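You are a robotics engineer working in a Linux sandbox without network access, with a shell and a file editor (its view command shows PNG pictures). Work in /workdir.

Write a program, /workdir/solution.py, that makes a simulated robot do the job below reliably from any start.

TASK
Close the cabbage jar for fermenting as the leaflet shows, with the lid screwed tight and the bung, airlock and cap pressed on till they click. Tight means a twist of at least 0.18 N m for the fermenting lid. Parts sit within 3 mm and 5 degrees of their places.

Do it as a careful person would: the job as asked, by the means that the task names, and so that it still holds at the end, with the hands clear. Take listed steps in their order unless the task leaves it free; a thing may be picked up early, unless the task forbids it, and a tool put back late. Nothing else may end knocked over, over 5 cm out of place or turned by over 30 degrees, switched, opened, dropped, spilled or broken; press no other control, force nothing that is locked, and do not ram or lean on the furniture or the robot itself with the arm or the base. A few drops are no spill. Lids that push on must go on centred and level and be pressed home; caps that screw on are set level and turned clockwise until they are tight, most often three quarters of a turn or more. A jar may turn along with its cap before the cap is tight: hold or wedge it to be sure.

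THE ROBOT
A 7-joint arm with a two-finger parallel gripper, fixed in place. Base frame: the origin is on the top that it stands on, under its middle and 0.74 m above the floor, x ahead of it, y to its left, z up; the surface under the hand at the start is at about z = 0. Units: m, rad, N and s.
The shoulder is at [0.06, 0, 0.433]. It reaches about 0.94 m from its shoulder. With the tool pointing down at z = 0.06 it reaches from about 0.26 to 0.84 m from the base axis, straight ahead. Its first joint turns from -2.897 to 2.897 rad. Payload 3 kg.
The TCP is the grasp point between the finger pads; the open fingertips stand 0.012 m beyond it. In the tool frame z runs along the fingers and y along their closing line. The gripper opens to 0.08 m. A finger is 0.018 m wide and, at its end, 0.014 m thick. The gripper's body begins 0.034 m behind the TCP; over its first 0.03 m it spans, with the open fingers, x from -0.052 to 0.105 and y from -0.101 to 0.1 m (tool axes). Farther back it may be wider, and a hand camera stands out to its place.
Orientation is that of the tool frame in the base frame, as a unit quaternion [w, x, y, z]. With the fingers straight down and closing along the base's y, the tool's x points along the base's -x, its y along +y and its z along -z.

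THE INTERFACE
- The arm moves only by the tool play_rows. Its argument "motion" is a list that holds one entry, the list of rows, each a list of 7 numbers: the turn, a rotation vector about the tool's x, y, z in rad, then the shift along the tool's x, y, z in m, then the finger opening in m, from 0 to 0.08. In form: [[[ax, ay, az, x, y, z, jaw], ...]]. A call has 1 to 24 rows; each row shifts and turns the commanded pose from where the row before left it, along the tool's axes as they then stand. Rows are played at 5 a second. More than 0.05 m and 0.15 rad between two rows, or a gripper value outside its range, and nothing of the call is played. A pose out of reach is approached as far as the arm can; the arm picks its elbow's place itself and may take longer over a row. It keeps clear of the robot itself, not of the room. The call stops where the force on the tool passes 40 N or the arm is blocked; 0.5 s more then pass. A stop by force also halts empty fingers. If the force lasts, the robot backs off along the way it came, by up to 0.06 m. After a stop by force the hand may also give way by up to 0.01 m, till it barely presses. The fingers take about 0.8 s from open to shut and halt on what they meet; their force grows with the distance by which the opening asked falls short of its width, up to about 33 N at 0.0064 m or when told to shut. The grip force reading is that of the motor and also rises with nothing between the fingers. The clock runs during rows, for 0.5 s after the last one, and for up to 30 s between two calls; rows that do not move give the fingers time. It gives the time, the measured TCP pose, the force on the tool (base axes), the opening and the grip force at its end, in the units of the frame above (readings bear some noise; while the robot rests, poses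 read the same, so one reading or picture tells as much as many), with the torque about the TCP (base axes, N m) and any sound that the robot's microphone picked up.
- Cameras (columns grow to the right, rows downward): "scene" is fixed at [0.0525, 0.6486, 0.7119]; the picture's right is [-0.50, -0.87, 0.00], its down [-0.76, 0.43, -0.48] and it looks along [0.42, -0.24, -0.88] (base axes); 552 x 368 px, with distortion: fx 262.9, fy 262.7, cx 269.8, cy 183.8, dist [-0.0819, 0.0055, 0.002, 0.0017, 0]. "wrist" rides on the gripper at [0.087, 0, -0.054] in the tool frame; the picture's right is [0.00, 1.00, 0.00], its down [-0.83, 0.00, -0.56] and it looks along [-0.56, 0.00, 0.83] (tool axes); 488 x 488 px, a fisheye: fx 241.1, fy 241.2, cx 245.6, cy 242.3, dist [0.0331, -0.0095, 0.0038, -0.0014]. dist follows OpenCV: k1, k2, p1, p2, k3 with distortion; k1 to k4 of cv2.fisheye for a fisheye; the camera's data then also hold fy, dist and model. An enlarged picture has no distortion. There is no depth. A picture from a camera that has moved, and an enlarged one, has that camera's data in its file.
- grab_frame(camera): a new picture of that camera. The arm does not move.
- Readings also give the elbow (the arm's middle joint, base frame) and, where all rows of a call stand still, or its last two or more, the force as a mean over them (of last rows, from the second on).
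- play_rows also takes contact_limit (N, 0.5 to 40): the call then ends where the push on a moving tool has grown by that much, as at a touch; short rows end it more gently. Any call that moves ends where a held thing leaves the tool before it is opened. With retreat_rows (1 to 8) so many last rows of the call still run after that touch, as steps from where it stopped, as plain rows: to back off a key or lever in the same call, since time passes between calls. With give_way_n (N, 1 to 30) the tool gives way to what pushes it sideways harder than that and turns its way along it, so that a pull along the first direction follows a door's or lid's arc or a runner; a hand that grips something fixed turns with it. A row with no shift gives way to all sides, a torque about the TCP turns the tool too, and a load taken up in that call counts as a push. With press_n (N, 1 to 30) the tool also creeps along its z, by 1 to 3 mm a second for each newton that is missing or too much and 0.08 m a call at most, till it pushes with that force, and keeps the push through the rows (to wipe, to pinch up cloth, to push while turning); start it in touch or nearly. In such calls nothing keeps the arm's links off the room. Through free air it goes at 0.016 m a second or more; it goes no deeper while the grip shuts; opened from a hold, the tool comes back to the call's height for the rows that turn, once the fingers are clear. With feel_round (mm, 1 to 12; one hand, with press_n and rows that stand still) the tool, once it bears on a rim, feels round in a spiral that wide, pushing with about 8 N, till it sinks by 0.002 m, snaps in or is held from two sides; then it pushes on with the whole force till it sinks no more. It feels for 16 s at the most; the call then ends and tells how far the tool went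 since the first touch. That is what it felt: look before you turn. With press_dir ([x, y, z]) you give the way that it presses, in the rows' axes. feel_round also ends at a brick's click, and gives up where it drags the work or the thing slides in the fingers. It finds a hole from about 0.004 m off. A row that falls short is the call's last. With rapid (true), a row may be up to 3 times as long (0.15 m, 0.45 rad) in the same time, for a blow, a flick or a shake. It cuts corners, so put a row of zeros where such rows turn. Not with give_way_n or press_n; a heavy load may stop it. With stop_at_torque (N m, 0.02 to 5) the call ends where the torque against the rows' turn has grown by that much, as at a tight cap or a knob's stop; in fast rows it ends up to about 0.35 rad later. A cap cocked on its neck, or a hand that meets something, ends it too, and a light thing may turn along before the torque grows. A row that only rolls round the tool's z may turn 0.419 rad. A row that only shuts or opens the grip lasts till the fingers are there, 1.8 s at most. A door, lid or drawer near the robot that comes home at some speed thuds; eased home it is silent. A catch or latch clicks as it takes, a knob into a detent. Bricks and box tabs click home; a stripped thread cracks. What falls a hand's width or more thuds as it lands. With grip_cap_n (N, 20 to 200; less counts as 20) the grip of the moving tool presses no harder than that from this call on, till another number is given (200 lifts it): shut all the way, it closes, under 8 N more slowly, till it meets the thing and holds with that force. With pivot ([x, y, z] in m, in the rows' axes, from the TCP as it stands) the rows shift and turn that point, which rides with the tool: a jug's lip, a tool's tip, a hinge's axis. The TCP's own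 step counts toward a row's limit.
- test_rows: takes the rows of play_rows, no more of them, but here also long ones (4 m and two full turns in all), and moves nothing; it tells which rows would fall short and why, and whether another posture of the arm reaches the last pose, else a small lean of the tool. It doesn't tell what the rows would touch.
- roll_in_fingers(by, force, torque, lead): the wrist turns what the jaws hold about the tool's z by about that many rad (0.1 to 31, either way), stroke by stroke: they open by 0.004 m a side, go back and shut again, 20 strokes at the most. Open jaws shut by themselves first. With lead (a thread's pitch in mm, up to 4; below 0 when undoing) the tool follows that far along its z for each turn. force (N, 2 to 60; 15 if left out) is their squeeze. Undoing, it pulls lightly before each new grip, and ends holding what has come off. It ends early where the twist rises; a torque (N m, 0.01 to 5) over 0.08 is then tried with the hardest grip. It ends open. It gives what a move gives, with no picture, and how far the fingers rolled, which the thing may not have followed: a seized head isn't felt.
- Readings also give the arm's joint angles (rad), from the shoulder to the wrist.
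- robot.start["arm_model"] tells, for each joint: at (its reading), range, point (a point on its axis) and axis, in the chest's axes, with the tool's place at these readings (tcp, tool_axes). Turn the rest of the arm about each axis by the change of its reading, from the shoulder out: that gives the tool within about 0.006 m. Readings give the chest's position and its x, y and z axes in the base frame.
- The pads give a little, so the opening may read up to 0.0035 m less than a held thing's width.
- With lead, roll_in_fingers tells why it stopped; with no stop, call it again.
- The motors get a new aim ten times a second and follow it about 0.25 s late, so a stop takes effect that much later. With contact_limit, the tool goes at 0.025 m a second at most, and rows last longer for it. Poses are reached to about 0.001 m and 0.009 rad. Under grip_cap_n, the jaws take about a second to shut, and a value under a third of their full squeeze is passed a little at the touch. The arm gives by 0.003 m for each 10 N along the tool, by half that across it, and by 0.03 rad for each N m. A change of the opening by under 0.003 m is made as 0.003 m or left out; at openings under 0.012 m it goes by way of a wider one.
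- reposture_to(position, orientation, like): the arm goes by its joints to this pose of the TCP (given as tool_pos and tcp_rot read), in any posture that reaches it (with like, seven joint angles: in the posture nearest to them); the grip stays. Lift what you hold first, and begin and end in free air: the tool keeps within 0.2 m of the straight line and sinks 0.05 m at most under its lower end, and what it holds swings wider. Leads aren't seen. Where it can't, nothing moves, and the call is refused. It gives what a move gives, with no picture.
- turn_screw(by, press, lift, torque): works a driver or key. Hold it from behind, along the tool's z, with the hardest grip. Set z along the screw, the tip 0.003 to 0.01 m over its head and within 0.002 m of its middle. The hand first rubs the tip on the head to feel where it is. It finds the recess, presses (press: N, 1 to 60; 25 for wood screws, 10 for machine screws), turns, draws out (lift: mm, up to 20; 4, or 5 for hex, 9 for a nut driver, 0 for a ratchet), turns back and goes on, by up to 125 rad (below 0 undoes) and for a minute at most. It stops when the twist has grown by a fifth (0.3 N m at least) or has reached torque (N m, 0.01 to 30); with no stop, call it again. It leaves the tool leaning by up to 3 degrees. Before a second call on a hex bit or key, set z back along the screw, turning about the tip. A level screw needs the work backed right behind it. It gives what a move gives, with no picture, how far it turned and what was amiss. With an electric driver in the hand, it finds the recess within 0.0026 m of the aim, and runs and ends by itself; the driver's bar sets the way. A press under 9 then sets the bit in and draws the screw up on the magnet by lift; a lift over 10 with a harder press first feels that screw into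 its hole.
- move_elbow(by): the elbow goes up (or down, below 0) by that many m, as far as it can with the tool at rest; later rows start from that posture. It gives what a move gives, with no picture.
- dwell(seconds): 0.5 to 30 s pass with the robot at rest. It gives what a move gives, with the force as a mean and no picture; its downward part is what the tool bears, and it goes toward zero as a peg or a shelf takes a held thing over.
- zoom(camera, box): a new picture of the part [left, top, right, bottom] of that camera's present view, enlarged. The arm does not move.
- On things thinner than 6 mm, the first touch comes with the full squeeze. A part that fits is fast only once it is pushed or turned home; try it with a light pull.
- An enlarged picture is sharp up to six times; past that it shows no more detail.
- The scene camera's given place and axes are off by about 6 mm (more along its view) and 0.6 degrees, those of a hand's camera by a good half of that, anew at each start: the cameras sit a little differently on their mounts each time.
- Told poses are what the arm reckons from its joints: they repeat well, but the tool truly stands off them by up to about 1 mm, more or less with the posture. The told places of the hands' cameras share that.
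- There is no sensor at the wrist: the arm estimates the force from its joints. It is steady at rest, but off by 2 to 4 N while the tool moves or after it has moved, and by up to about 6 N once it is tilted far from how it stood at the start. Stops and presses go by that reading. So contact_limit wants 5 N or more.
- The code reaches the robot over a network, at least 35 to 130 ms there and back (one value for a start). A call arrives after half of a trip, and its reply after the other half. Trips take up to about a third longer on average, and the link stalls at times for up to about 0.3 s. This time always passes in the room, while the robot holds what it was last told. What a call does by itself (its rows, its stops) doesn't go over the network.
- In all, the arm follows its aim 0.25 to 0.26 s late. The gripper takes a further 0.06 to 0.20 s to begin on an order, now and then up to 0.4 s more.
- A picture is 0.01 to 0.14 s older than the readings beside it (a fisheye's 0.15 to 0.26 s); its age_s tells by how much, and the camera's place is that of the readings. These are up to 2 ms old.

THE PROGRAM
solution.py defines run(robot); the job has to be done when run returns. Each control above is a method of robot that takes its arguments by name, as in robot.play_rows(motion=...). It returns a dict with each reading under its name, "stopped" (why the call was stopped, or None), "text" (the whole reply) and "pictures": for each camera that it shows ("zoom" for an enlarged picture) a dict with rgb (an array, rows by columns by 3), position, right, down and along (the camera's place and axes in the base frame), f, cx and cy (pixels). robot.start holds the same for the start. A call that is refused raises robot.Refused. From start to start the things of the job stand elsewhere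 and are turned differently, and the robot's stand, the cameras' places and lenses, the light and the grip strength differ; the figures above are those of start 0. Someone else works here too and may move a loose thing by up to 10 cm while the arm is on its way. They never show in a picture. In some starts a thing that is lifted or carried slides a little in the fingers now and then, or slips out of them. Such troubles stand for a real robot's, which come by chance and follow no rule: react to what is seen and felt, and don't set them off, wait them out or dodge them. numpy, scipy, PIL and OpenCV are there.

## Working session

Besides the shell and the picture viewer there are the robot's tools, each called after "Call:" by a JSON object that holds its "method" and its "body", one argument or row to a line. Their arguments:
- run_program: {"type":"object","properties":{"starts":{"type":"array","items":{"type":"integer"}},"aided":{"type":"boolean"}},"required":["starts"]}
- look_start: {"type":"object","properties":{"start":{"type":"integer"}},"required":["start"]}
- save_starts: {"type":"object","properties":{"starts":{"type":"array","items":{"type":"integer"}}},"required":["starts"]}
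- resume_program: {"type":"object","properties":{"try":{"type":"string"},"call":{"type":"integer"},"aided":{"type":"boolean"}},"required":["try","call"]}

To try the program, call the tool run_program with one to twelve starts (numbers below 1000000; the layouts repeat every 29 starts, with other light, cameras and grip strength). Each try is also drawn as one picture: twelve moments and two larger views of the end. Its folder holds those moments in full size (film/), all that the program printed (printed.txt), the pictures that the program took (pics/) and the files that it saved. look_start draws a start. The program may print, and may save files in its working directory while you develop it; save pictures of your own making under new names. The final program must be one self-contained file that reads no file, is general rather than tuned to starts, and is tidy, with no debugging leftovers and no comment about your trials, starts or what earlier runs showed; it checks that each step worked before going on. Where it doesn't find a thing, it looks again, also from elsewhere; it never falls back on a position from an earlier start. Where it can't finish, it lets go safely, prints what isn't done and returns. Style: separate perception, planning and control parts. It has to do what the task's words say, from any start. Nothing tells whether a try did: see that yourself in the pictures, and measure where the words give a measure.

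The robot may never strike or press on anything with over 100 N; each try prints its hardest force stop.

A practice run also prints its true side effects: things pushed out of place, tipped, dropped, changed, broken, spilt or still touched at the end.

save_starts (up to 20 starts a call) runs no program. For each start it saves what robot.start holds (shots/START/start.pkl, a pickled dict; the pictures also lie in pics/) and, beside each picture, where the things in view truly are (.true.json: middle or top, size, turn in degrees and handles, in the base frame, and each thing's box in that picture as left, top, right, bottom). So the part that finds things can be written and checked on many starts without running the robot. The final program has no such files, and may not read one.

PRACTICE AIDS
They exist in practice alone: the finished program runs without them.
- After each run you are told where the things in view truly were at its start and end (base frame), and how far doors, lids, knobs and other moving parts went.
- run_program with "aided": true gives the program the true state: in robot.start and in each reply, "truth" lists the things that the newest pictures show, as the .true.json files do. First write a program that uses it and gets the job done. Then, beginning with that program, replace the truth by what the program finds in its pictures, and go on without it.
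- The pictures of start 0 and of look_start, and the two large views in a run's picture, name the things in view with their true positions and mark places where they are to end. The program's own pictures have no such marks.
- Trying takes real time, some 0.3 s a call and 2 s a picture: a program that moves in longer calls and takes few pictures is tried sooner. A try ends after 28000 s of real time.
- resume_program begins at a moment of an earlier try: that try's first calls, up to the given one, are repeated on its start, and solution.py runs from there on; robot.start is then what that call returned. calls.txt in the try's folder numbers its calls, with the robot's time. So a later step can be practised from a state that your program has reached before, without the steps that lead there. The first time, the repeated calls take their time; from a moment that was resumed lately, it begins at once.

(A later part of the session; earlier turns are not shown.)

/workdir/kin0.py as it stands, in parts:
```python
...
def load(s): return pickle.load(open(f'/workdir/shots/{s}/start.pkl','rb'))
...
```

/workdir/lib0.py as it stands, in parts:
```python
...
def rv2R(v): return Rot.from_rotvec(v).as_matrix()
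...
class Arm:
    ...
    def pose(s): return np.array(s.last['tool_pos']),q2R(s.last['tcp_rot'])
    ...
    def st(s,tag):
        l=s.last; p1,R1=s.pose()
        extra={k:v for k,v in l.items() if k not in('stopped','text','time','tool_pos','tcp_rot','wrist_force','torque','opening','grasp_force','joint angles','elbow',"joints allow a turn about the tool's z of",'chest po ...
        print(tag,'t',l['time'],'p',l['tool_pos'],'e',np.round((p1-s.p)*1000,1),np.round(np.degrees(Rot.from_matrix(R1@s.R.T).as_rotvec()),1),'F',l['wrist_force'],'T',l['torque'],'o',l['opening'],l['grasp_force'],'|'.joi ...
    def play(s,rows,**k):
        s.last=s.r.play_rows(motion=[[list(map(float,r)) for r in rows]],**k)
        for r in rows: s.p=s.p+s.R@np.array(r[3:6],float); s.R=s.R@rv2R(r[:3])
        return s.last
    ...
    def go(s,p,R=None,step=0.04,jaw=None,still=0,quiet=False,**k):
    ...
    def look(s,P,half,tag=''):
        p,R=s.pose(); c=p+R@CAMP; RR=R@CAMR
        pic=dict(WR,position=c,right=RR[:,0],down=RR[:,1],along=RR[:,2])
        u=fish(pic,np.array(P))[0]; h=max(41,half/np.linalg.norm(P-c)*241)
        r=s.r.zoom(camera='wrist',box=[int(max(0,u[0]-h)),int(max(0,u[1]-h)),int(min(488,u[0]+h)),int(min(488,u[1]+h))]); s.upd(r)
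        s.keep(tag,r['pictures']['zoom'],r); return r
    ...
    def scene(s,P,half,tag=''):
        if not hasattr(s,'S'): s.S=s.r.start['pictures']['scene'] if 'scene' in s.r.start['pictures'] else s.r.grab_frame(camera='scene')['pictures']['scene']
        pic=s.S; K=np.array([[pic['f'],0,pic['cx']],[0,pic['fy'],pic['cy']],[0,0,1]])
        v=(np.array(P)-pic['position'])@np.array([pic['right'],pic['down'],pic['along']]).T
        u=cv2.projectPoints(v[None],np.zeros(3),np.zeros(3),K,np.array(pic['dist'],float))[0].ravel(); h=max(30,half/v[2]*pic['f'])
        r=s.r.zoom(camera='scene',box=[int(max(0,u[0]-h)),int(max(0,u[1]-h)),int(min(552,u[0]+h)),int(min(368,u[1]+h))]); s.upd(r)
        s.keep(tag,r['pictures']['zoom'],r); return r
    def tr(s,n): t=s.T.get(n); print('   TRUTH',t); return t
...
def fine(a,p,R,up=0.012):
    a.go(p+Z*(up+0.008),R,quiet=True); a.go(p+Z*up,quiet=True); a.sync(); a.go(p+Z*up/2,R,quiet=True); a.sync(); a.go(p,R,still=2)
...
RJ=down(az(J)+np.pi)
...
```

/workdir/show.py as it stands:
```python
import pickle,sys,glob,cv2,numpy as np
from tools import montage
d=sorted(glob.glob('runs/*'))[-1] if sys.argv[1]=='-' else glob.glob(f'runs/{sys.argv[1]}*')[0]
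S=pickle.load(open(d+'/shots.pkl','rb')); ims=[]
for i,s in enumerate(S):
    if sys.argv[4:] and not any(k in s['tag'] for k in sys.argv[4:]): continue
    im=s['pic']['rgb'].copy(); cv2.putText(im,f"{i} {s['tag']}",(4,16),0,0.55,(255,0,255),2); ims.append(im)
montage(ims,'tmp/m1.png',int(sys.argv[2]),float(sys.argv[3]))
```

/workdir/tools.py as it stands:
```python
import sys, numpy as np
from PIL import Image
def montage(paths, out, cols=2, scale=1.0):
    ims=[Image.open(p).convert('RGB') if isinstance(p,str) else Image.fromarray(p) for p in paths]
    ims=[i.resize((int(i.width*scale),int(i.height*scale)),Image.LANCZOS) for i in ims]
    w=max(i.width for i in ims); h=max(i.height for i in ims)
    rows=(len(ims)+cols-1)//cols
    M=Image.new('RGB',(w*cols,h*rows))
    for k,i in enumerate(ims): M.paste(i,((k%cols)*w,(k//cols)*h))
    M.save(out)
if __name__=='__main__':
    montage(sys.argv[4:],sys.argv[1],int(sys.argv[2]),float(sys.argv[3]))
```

```bash
cd /workdir && cut -c1-260 runs/030_start13/printed.txt; python3 show.py 030 5 0.7
```

```text
go t 300.6 p [0.2199, -0.2881, 0.3195] e [-0.4  0.4 -0.5] [ 0.3 -0.4  0.1] F [-0.2, -0.5, -1.4] T [-0.01, -0.05, -0.04] o 0.0399 0.1  
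go t 302.3 p [0.2189, -0.2877, 0.0991] e [-1.4  0.8 -0.9] [ 0.1 -0.1  0. ] F [0.8, 1.1, -0.1] T [-0.09, -0.05, -0.2] o 0.0399 0.0  
go t 306.1 p [0.1907, -0.2359, 0.0702] e [-0.5  0.2  0.2] [0. 0. 0.] F [-0.2, 1.1, -0.2] T [-0.23, -0.01, 0.08] o 0.0399 0.1 mean force: [-0.36, 1.12, -0.6] 
go t 308.2 p [0.1905, -0.2354, 0.0324] e [-0.7  0.7 -0.6] [0. 0. 0.] F [-1.0, -0.7, -0.6] T [0.05, -0.27, 0.0] o 0.0399 0.1  
grip t 309.4 p [0.1905, -0.2354, 0.0323] e [-0.7  0.7 -0.7] [0. 0. 0.] F [-0.8, -1.2, -0.1] T [0.12, -0.24, 0.07] o 0.022 20.7 mean force: [-0.9, -1.26, -0.03] 
go t 310.5 p [0.1908, -0.2359, 0.0801] e [-0.4  0.2  0.1] [0. 0. 0.] F [-0.8, 0.3, -2.0] T [-0.07, -0.09, -0.12] o 0.022 21.7  
go t 311.5 p [0.2195, -0.2885, 0.0994] e [-0.8  0.  -0.6] [-0.1  0.1  0.4] F [-2.6, 0.9, -2.6] T [-0.19, -0.12, 0.08] o 0.022 20.7  
go t 313.4 p [0.2199, -0.2886, 0.3202] e [-0.4 -0.1  0.2] [-0.1  0.1  0. ] F [-0.2, -0.2, -1.2] T [-0.02, -0.15, -0.09] o 0.022 21.4  
go t 315.6 p [0.3597, -0.2564, 0.3201] e [-0.6 -1.2  0.1] [-0.  -0.1 -0.1] F [-0.1, 0.9, -1.7] T [-0.24, -0.08, -0.05] o 0.022 21.3  
go t 319.8 p [0.3604, -0.2552, 0.2898] e [ 0.1  0.  -0.2] [-0.  -0.1 -0.1] F [-0.7, -1.5, 0.3] T [0.01, -0.15, -0.11] o 0.022 21.6 mean force: [-0.31, -1.31, -0.19] 
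   TRUTH {'name': 'airlock bell', 'centre': [0.36, -0.256, 0.273], 'size': [0.023, 0.023, 0.031], 'yaw': 147.0, 'tilt': 0, 'foot_top_z': [0.257, 0.288]}
go t 321.7 p [0.3605, -0.2548, 0.2588] e [ 0.2  0.4 -1.2] [-0.   0.  -0.1] F [-0.1, -0.2, -3.0] T [-0.11, -0.08, 0.0] o 0.022 21.2  
   TRUTH {'name': 'airlock bell', 'centre': [0.36, -0.255, 0.242], 'size': [0.023, 0.023, 0.031], 'yaw': 147.0, 'tilt': 0, 'foot_top_z': [0.227, 0.258]}
grip t 322.8 p [0.3605, -0.255, 0.2594] e [ 0.2  0.2 -0.6] [-0.  -0.1 -0.1] F [0.6, -0.7, -1.9] T [-0.1, 0.02, -0.03] o 0.0319 0.0 mean force: [0.61, -0.44, -1.9] 
go t 323.9 p [0.3604, -0.2551, 0.2795] e [ 0.1  0.1 -0.5] [-0.  -0.1 -0.1] F [0.7, -0.2, -1.1] T [-0.12, 0.1, -0.1] o 0.0319 0.1 mean force: [0.78, -0.02, -1.3] 
   TRUTH {'name': 'airlock bell', 'centre': [0.36, -0.255, 0.218], 'size': [0.023, 0.023, 0.031], 'yaw': 150.0, 'tilt': 1, 'foot_top_z': [0.202, 0.233]}
go t 332.8 p [-0.0686, -0.3592, 0.0548] e [-0.3  1.3 -0.2] [-0.3 -0.1 -0.2] F [1.8, 0.2, -0.4] T [-0.14, 0.01, -0.14] o 0.06 0.0 mean force: [1.33, -0.09, -0.71] 
go t 335.0 p [-0.0686, -0.3596, 0.015] e [-0.3  0.9  0. ] [-0.3 -0.1 -0.2] F [-0.4, 1.9, -1.2] T [-0.27, 0.0, -0.07] o 0.06 0.0  
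grip t 336.7 p [-0.0686, -0.3595, 0.015] e [-0.3  1.   0. ] [-0.3 -0.1 -0.2] F [-0.3, 1.9, -1.2] T [-0.27, 0.02, -0.07] o 0.0391 24.9 mean force: [-0.27, 1.92, -1.15] 
go t 339.0 p [-0.0689, -0.3579, 0.3195] e [-0.6  2.6 -0.5] [-0.3  0.1 -0.2] F [0.0, 0.7, -3.9] T [-0.04, -0.12, -0.17] o 0.0391 25.5  
go t 342.1 p [0.3602, -0.2536, 0.3202] e [-0.1  1.6  0.2] [-0.  -0.1  0.1] F [-0.7, -0.5, -1.6] T [-0.14, -0.11, -0.13] o 0.0388 24.5  
go t 345.6 p [0.3603, -0.2551, 0.2699] e [ 0.   0.1 -0.1] [0.  0.4 0. ] F [-0.1, 1.5, -0.9] T [-0.22, 0.03, -0.03] o 0.0388 24.7 mean force: [-0.43, 1.24, -1.13] 
   TRUTH {'name': 'airlock cap', 'centre': [0.36, -0.256, 0.26], 'size': [0.04, 0.04, 0.015], 'yaw': 117.0, 'tilt': 0, 'foot_top_z': [0.253, 0.268]}
go t 347.4 p [0.36, -0.2548, 0.2523] e [-0.3  0.4 12.3] [0.2 0.2 0. ] F [1.1, 0.2, -3.6] T [0.05, -0.13, -0.11] o 0.0388 24.3 heard: snap|stopped in row 1: the force on the tool changed by as much as was asked; the commanded pose now lies on the row's line, as
   TRUTH {'name': 'airlock cap', 'centre': [0.36, -0.255, 0.243], 'size': [0.04, 0.04, 0.015], 'yaw': 117.0, 'tilt': 0, 'foot_top_z': [0.235, 0.25]}
   TRUTH {'name': 'airlock', 'centre': [0.36, -0.255, 0.207], 'size': [0.034, 0.034, 0.079], 'yaw': 115.0, 'tilt': 0, 'foot_top_z': [0.167, 0.246]}
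press 6 t 349.7 p [0.3611, -0.2556, 0.2522] e [ 1.1 -0.8 -0.1] [-0.1  0.   0. ] F [0.9, 2.1, 5.1] T [-0.02, 0.07, -0.13] o 0.0388 25.0 mean force: [0.49, 1.94, 5.67] 
press 10 t 351.9 p [0.3612, -0.2557, 0.2522] e [ 1.2 -0.9 -0.1] [-0.1  0.   0. ] F [0.0, 3.0, 10.1] T [0.02, 0.13, -0.13] o 0.0388 24.4 mean force: [0.01, 2.94, 9.97] 
press 14 t 354.0 p [0.3613, -0.2559, 0.2522] e [ 1.3 -1.1 -0.1] [-0.1 -0.2  0.1] F [-0.8, 3.6, 12.8] T [-0.01, -0.15, -0.06] o 0.0388 24.8 mean force: [-0.83, 3.25, 13.36] 
press 18 t 356.2 p [0.3615, -0.2558, 0.2522] e [ 1.5 -1.  -0.1] [-0.2 -0.3 -0. ] F [-1.4, 2.0, 17.3] T [-0.01, -0.09, 0.01] o 0.0388 24.5 mean force: [-1.47, 2.11, 17.35] 
press 24 t 358.4 p [0.3622, -0.2559, 0.2523] e [ 2.2 -1.1  0. ] [-0.3 -0.2  0.1] F [-3.0, 3.3, 22.4] T [0.02, -0.1, -0.01] o 0.0388 24.4 mean force: [-2.94, 3.12, 23.36] 
   TRUTH {'name': 'airlock cap', 'centre': [0.362, -0.256, 0.243], 'size': [0.04, 0.04, 0.015], 'yaw': 117.0, 'tilt': 2, 'foot_top_z': [0.234, 0.251]}
   TRUTH {'name': 'airlock', 'centre': [0.361, -0.256, 0.206], 'size': [0.034, 0.034, 0.079], 'yaw': 116.0, 'tilt': 2, 'foot_top_z': [0.166, 0.247]}
twist 0 t 359.6 p [0.3617, -0.2558, 0.2521] e [ 1.7 -1.  -0.2] [-0.4 -0.1  0.2] F [-0.8, 1.1, 8.4] T [0.04, -0.39, -0.12] o 0.0388 24.4  
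twist 1 t 360.6 p [0.3612, -0.2558, 0.252] e [ 1.2 -1.  -0.3] [-0.3 -0.2  0.3] F [0.1, 0.1, 8.6] T [0.02, -0.22, -0.05] o 0.0388 24.5  
twist 2 t 361.6 p [0.3613, -0.256, 0.252] e [ 1.3 -1.2 -0.3] [-0.2 -0.   0.2] F [-0.7, 0.3, 9.0] T [-0.25, 0.17, -0.06] o 0.0388 24.4  
twist 3 t 362.6 p [0.3608, -0.2556, 0.2522] e [ 0.8 -0.8 -0.1] [-0.4 -0.1  0.3] F [0.7, 0.9, 10.5] T [-0.05, 0.3, -0.06] o 0.0388 24.7  
twist 4 t 363.7 p [0.3605, -0.2556, 0.2522] e [ 0.5 -0.8 -0.1] [-0.3 -0.2  0.3] F [-1.3, 0.1, 9.6] T [-0.05, 0.05, 0.05] o 0.0388 24.4  
twist 5 t 364.7 p [0.3604, -0.2554, 0.2522] e [ 0.4 -0.6 -0.1] [-0.2 -0.   0.1] F [-1.4, 0.4, 10.2] T [0.09, 0.14, -0.03] o 0.0388 24.0  
twist 6 t 365.7 p [0.3604, -0.2556, 0.2522] e [ 0.4 -0.8 -0.1] [-0.1 -0.1  0.2] F [-0.4, 0.0, 7.9] T [-0.03, 0.16, -0.16] o 0.0388 24.6  
twist 7 t 366.6 p [0.3609, -0.2556, 0.2523] e [ 0.9 -0.8  0. ] [-0.2 -0.1 -0.1] F [0.3, 0.7, 6.7] T [-0.15, 0.05, -0.07] o 0.0388 24.2  
twist 8 t 367.6 p [0.3611, -0.2558, 0.2517] e [ 1.1 -1.  -0.6] [-0.3  0.   0.3] F [-0.6, 2.2, 11.6] T [-0.03, 0.04, 0.0] o 0.0388 23.6  
   TRUTH {'name': 'airlock cap', 'centre': [0.361, -0.256, 0.243], 'size': [0.04, 0.04, 0.015], 'yaw': 19.0, 'tilt': 1, 'foot_top_z': [0.235, 0.25]}
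   TRUTH {'name': 'airlock', 'centre': [0.36, -0.256, 0.206], 'size': [0.034, 0.034, 0.079], 'yaw': 72.0, 'tilt': 1, 'foot_top_z': [0.167, 0.246]}
grip t 369.3 p [0.3611, -0.2558, 0.2517] e [ 1.1 -1.  -0.6] [-0.3  0.   0.3] F [-0.5, -0.9, -0.5] T [-0.03, -0.05, -0.03] o 0.0547 0.1 mean force: [-0.56, -0.71, -0.31] 
go t 370.7 p [0.3597, -0.2555, 0.2974] e [-1.4  0.3 -4.3] [0. 0. 0.] F [0.8, -1.4, -1.3] T [0.01, 0.03, -0.2] o 0.0547 0.0 mean force: [0.59, -1.0, -1.08] 
   TRUTH {'name': 'follower disc', 'centre': [0.36, -0.255, 0.119], 'size': [0.068, 0.068, 0.049], 'yaw': -92.0, 'tilt': 0, 'foot_top_z': [0.095, 0.144]}
   TRUTH {'name': 'airlock bell', 'centre': [0.361, -0.255, 0.218], 'size': [0.023, 0.023, 0.031], 'yaw': 106.0, 'tilt': 1, 'foot_top_z': [0.202, 0.233]}
   TRUTH {'name': 'fermenting lid', 'centre': [0.36, -0.255, 0.151], 'size': [0.095, 0.095, 0.042], 'yaw': -119.0, 'tilt': 0, 'foot_top_z': [0.13, 0.172]}
   TRUTH {'name': 'rubber bung', 'centre': [0.36, -0.255, 0.173], 'size': [0.025, 0.025, 0.021], 'yaw': 47.0, 'tilt': 1, 'foot_top_z': [0.163, 0.184]}
   TRUTH {'name': 'airlock', 'centre': [0.36, -0.255, 0.207], 'size': [0.034, 0.034, 0.079], 'yaw': 72.0, 'tilt': 1, 'foot_top_z': [0.167, 0.246]}
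   TRUTH {'name': 'airlock cap', 'centre': [0.361, -0.256, 0.243], 'size': [0.04, 0.04, 0.015], 'yaw': 20.0, 'tilt': 1, 'foot_top_z': [0.235, 0.25]}
   TRUTH {'name': 'cabbage jar', 'centre': [0.36, -0.255, 0.079], 'size': [0.094, 0.094, 0.138], 'yaw': 175.0, 'tilt': 0, 'foot_top_z': [0.01, 0.148]}
   TRUTH {'name': 'leaflet', 'centre': [0.346, -0.537, 0.133], 'size': [0.42, 0.193, 0.265], 'yaw': 175.0, 'tilt': 0, 'foot_top_z': [0.0, 0.265]}
   TRUTH {'name': 'drying block', 'centre': [0.03, -0.24, 0.011], 'size': [0.13, 0.06, 0.022], 'yaw': -180.0, 'tilt': 0, 'foot_top_z': [0.0, 0.022]}
```

View /workdir/tmp/m1.png

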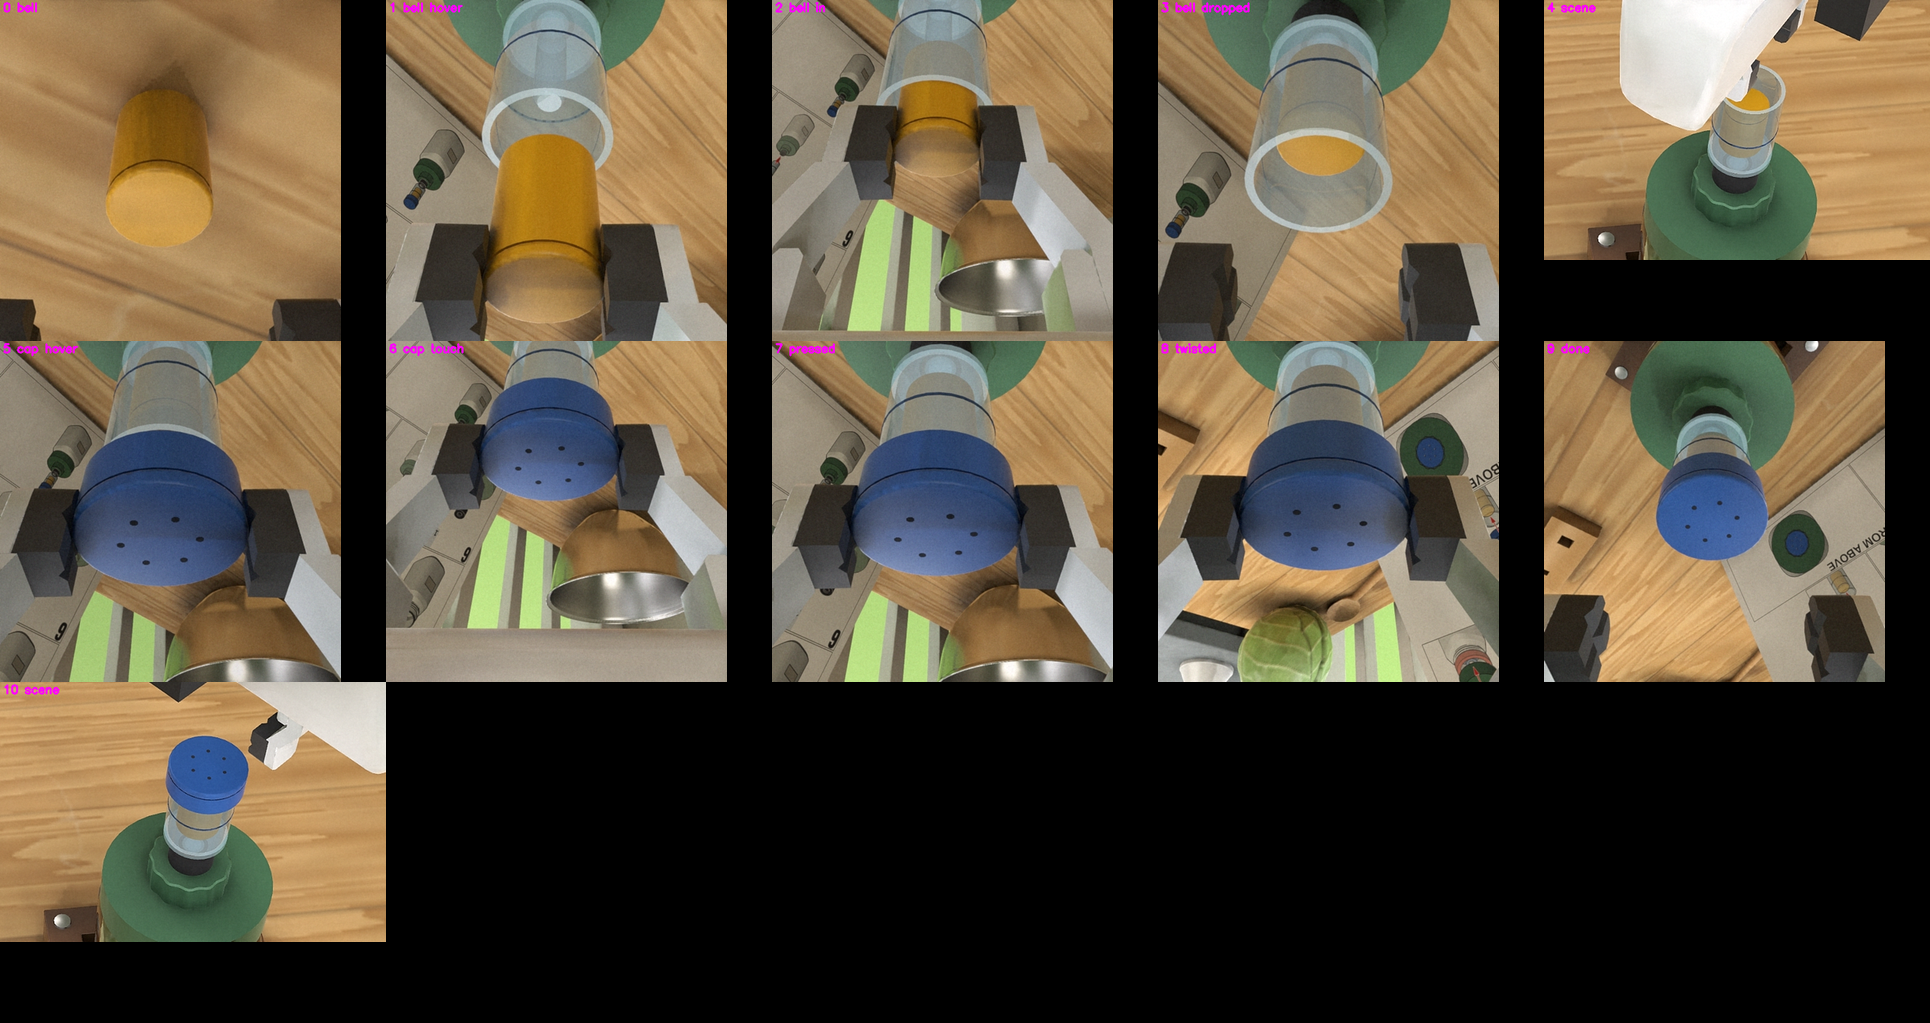

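```bash
cd /workdir && grep -n " 345\.\| 347\." runs/030_start13/calls.txt; cat > body.py <<'EOF'
def run(robot):
    a=Arm(robot); J2=np.array([0.3603,-0.2552,0]); a.jaw=0.034; n='airlock cap'
    R=RJ@rv2R([0,0,0.75]); a.go(J2+Z*0.275,R)
    for off in ([0.003,0,0],[0,0.002,0],[-0.0013,0,0],[0,0,0]):
        fine(a,J2+off+Z*0.268,R)
        a.go(J2+off+Z*0.24,R,contact_limit=6); a.look(J+Z*0.255,0.04,'cap touch'); a.tr(n); a.tr('airlock')
        if a.pose()[0][2]<0.259: break
        a.go(a.p+Z*0.01)
    for f in (6,10,14,18,24):
        a.play([[0,0,0,0,0,0,a.jaw]]*8,press_n=f); a.st(f'press {f}')
        if a.last.get('heard'): break
    a.look(J+Z*0.24,0.04,'pressed'); a.tr(n); a.tr('airlock')
EOF
cat lib0.py body.py > solution.py
```

```text
265:265 345.6 s play_rows
266:266 345.7 s zoom
267:267 347.4 s play_rows
268:268 347.5 s zoom
```

Call:
{"method": "resume_program", "body": {
  "try": "030_start13",
  "call": 265,
  "aided": true
}}

```text
start 13: the program ran to its end; ended at 369 s after 24 calls; force stops 0; side effects: kr cap is still touched; picture: runs/031_start13/film.png
truly, at the start (base frame, m): follower disc middle [0.487, -0.353, 0.025], turned -88.0 degrees; stoneware weight middle [0.778, -0.138, 0.02], turned -135.0 degrees; rim seal middle [0.526, -0.121, 0.006], turned 115.0 degrees; airlock bell middle [0.191, -0.236, 0.016], turned 126.0 degrees; fermenting lid middle [0.65, -0.352, 0.021], turned 87.0 degrees; rubber bung middle [0.126, -0.364, 0.011], turned -21.0 degrees; airlock middle [0.181, -0.357, 0.017], turned -150.0 degrees; airlock cap middle [-0.069, -0.36, 0.008], turned 46.0 degrees
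truly, at the end (base frame, m): follower disc middle [0.36, -0.255, 0.119], turned -92.0 degrees; airlock bell middle [0.36, -0.255, 0.217], turned 152.0 degrees; fermenting lid middle [0.36, -0.255, 0.151], turned -118.0 degrees; rubber bung middle [0.36, -0.255, 0.173], turned 53.0 degrees; airlock middle [0.36, -0.256, 0.206], turned 116.0 degrees; airlock cap middle [0.36, -0.256, 0.243], turned 72.0 degrees; cabbage jar middle [0.36, -0.255, 0.079], turned 175.0 degrees; leaflet middle [0.346, -0.537, 0.133], turned 175.0 degrees; drying block middle [0.03, -0.24, 0.011], turned -180.0 degrees
0.034, 0.079], 'yaw': 115.0, 'tilt': 1, 'foot_top_z': [0.167, 0.246]}
go t 353.3 p [0.3629, -0.2547, 0.2707] e [-0.5  0.7 -0.4] [0. 0. 0.] F [0.1, 0.3, -2.3] T [-0.23, -0.01, -0.11] o 0.0391 25.7  
go t 356.8 p [0.3604, -0.2528, 0.2678] e [ 0.1  0.4 -0.2] [-0.1 -0.1  0.2] F [1.0, 0.7, -2.1] T [-0.18, 0.01, -0.1] o 0.0391 25.3 mean force: [1.06, 0.79, -2.24] 
go t 358.0 p [0.3605, -0.2534, 0.2607] e [ 0.2 -0.2 20.7] [-0.1 -0.2  0.2] F [1.1, 1.2, -0.8] T [-0.27, 0.08, -0.19] o 0.0391 25.1 stopped in row 1: the force on the tool changed by as much as was asked; the commanded pose now lies on the row's line, as far along as the tool got ['stopped in row 1']
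   TRUTH {'name': 'airlock cap', 'centre': [0.36, -0.254, 0.253], 'size': [0.04, 0.04, 0.015], 'yaw': 72.0, 'tilt': 4, 'foot_top_z': [0.244, 0.263]}
   TRUTH {'name': 'airlock', 'centre': [0.36, -0.256, 0.207], 'size': [0.034, 0.034, 0.079], 'yaw': 115.0, 'tilt': 1, 'foot_top_z': [0.167, 0.246]}
go t 358.9 p [0.3607, -0.2534, 0.2707] e [0.2 0.  0. ] [-0.1  0.1 -0. ] F [-0.6, 1.9, -2.4] T [-0.34, -0.19, -0.1] o 0.0391 25.2  
go t 362.4 p [0.3591, -0.2551, 0.2679] e [ 0.1  0.1 -0.1] [ 0.2 -0.2 -0.2] F [1.5, -0.4, 0.0] T [-0.05, 0.1, -0.03] o 0.0391 25.1 mean force: [1.63, -0.24, -0.38] 
go t 364.1 p [0.3595, -0.2551, 0.2514] e [ 0.5  0.1 11.4] [ 0.3 -0.1 -0.2] F [-0.5, 1.3, 0.5] T [-0.13, -0.1, -0.01] o 0.0391 24.9 stopped in row 1: the force on the tool changed by as much as was asked; the commanded pose now lies on the row's line, as far along as the tool got ['stopped in row 1']
   TRUTH {'name': 'airlock cap', 'centre': [0.359, -0.256, 0.244], 'size': [0.04, 0.04, 0.015], 'yaw': 72.0, 'tilt': 2, 'foot_top_z': [0.236, 0.253]}
   TRUTH {'name': 'airlock', 'centre': [0.36, -0.255, 0.207], 'size': [0.034, 0.034, 0.079], 'yaw': 116.0, 'tilt': 1, 'foot_top_z': [0.167, 0.246]}
press 6 t 366.4 p [0.3602, -0.2553, 0.2509] e [ 0.7 -0.2 -0.5] [0. 0. 0.] F [-0.4, 2.2, 4.4] T [-0.17, 0.05, -0.08] o 0.0391 25.3 mean force: [-0.05, 2.04, 5.3] 
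press 10 t 368.6 p [0.3605, -0.2557, 0.2496] e [ 1.  -0.6 -1.8] [-0.1 -0.2 -0. ] F [0.0, 2.1, 8.7] T [-0.17, -0.03, -0.02] o 0.0391 26.0 mean force: [0.14, 2.3, 8.68]|heard: snap ['heard']
   TRUTH {'name': 'airlock cap', 'centre': [0.36, -0.256, 0.243], 'size': [0.04, 0.04, 0.015], 'yaw': 72.0, 'tilt': 1, 'foot_top_z': [0.235, 0.25]}
   TRUTH {'name': 'airlock', 'centre': [0.36, -0.256, 0.206], 'size': [0.034, 0.034, 0.079], 'yaw': 116.0, 'tilt': 1, 'foot_top_z': [0.167, 0.246]}
```

```bash
cd /workdir && cut -c1-230 runs/031_start13/printed.txt
```

```text
go t 347.6 p [0.3604, -0.2551, 0.2749] e [ 0.1  0.1 -0.1] [ 0.3 -0.1  0.3] F [-0.8, 0.2, -1.4] T [-0.18, -0.05, -0.16] o 0.0391 25.5  
go t 351.2 p [0.3633, -0.2551, 0.2678] e [ 0.   0.1 -0.2] [ 0.  -0.2 -0.2] F [-2.0, 0.4, -2.3] T [-0.35, -0.22, -0.01] o 0.0391 25.3 mean force: [-1.76, 0.38, -2.31] 
go t 352.4 p [0.3634, -0.2554, 0.2611] e [ 0.1 -0.2 21.1] [-0.   0.  -0.2] F [0.6, 1.1, -1.8] T [-0.33, 0.15, -0.15] o 0.0391 24.9 stopped in row 1: the force on the tool changed by as much as was asked; the commanded pose now lie
   TRUTH {'name': 'airlock cap', 'centre': [0.363, -0.256, 0.254], 'size': [0.04, 0.04, 0.015], 'yaw': 72.0, 'tilt': 1, 'foot_top_z': [0.245, 0.262]}
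   TRUTH {'name': 'airlock', 'centre': [0.36, -0.256, 0.207], 'size': [0.034, 0.034, 0.079], 'yaw': 115.0, 'tilt': 1, 'foot_top_z': [0.167, 0.246]}
go t 353.3 p [0.3629, -0.2547, 0.2707] e [-0.5  0.7 -0.4] [0. 0. 0.] F [0.1, 0.3, -2.3] T [-0.23, -0.01, -0.11] o 0.0391 25.7  
go t 356.8 p [0.3604, -0.2528, 0.2678] e [ 0.1  0.4 -0.2] [-0.1 -0.1  0.2] F [1.0, 0.7, -2.1] T [-0.18, 0.01, -0.1] o 0.0391 25.3 mean force: [1.06, 0.79, -2.24] 
go t 358.0 p [0.3605, -0.2534, 0.2607] e [ 0.2 -0.2 20.7] [-0.1 -0.2  0.2] F [1.1, 1.2, -0.8] T [-0.27, 0.08, -0.19] o 0.0391 25.1 stopped in row 1: the force on the tool changed by as much as was asked; the commanded pose now lie
   TRUTH {'name': 'airlock cap', 'centre': [0.36, -0.254, 0.253], 'size': [0.04, 0.04, 0.015], 'yaw': 72.0, 'tilt': 4, 'foot_top_z': [0.244, 0.263]}
   TRUTH {'name': 'airlock', 'centre': [0.36, -0.256, 0.207], 'size': [0.034, 0.034, 0.079], 'yaw': 115.0, 'tilt': 1, 'foot_top_z': [0.167, 0.246]}
go t 358.9 p [0.3607, -0.2534, 0.2707] e [0.2 0.  0. ] [-0.1  0.1 -0. ] F [-0.6, 1.9, -2.4] T [-0.34, -0.19, -0.1] o 0.0391 25.2  
go t 362.4 p [0.3591, -0.2551, 0.2679] e [ 0.1  0.1 -0.1] [ 0.2 -0.2 -0.2] F [1.5, -0.4, 0.0] T [-0.05, 0.1, -0.03] o 0.0391 25.1 mean force: [1.63, -0.24, -0.38] 
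go t 364.1 p [0.3595, -0.2551, 0.2514] e [ 0.5  0.1 11.4] [ 0.3 -0.1 -0.2] F [-0.5, 1.3, 0.5] T [-0.13, -0.1, -0.01] o 0.0391 24.9 stopped in row 1: the force on the tool changed by as much as was asked; the commanded pose now lie
   TRUTH {'name': 'airlock cap', 'centre': [0.359, -0.256, 0.244], 'size': [0.04, 0.04, 0.015], 'yaw': 72.0, 'tilt': 2, 'foot_top_z': [0.236, 0.253]}
   TRUTH {'name': 'airlock', 'centre': [0.36, -0.255, 0.207], 'size': [0.034, 0.034, 0.079], 'yaw': 116.0, 'tilt': 1, 'foot_top_z': [0.167, 0.246]}
press 6 t 366.4 p [0.3602, -0.2553, 0.2509] e [ 0.7 -0.2 -0.5] [0. 0. 0.] F [-0.4, 2.2, 4.4] T [-0.17, 0.05, -0.08] o 0.0391 25.3 mean force: [-0.05, 2.04, 5.3] 
press 10 t 368.6 p [0.3605, -0.2557, 0.2496] e [ 1.  -0.6 -1.8] [-0.1 -0.2 -0. ] F [0.0, 2.1, 8.7] T [-0.17, -0.03, -0.02] o 0.0391 26.0 mean force: [0.14, 2.3, 8.68]|heard: snap ['heard']
   TRUTH {'name': 'airlock cap', 'centre': [0.36, -0.256, 0.243], 'size': [0.04, 0.04, 0.015], 'yaw': 72.0, 'tilt': 1, 'foot_top_z': [0.235, 0.25]}
   TRUTH {'name': 'airlock', 'centre': [0.36, -0.256, 0.206], 'size': [0.034, 0.034, 0.079], 'yaw': 116.0, 'tilt': 1, 'foot_top_z': [0.167, 0.246]}
```

```bash
cd /workdir && python3 top.py >/dev/null; cp tmp/m1.png tmp/top.png; python3 -c "
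from tools import montage
import glob
montage([glob.glob(f'shots/{s}/pics/*scene.png')[0] for s in range(15)],'tmp/m2.png',4,0.9)"; ls shots/0/pics; python3 -c "
import kin0
s=kin0.load(0); print(s.keys()); print(s['arm_model'])"
```

```text
000_scene.json
000_scene.png
000_scene.true.json
000_wrist.json
000_wrist.png
000_wrist.true.json
dict_keys(['stopped', 'text', 'time', 'tool_pos', 'tcp_rot', 'wrist_force', 'torque', 'opening', 'grasp_force', 'joint angles', 'elbow', 'chest position', 'chest axes', 'pictures', 'arm_model'])
{'at': [0.83654, -0.08186, 0.04416, 2.26055, 0.00349, 0.96325, 0.88], 'range': [[-2.86234, 2.86234], [-1.72788, 1.72788], [-2.86234, 2.86234], [0.10472, 3.03687], [-2.86234, 2.86234], [-0.57596, 3.12414], [-3.64774, 2.07694]], 'point': [[0.06, 0.0, 0.0], [0.06, 0.0, 0.0], [0.0427, -0.0192, 0.315], [0.095, 0.0442, 0.3217], [0.3261, 0.3233, 0.1701], [0.3261, 0.3233, 0.1701], [0.3823, 0.391, 0.063]], 'axis': [[0.0, 0.0, 1.0], [-0.7423, 0.67, 0.0], [-0.0548, -0.0607, 0.9967], [-0.7712, 0.6366, -0.0036], [0.5241, 0.6316, -0.5712], [-0.7699, 0.6382, -0.0007], [0.0003, -0.0008, -1.0]], 'slides': [False, False, False, False, False, False, False], 'tcp': [0.3823, 0.3909, -0.037], 'tool_axes': [[-1.0, 0.0013, -0.0003], [0.0013, 1.0, -0.0008], [0.0003, -0.0008, -1.0]]}
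```

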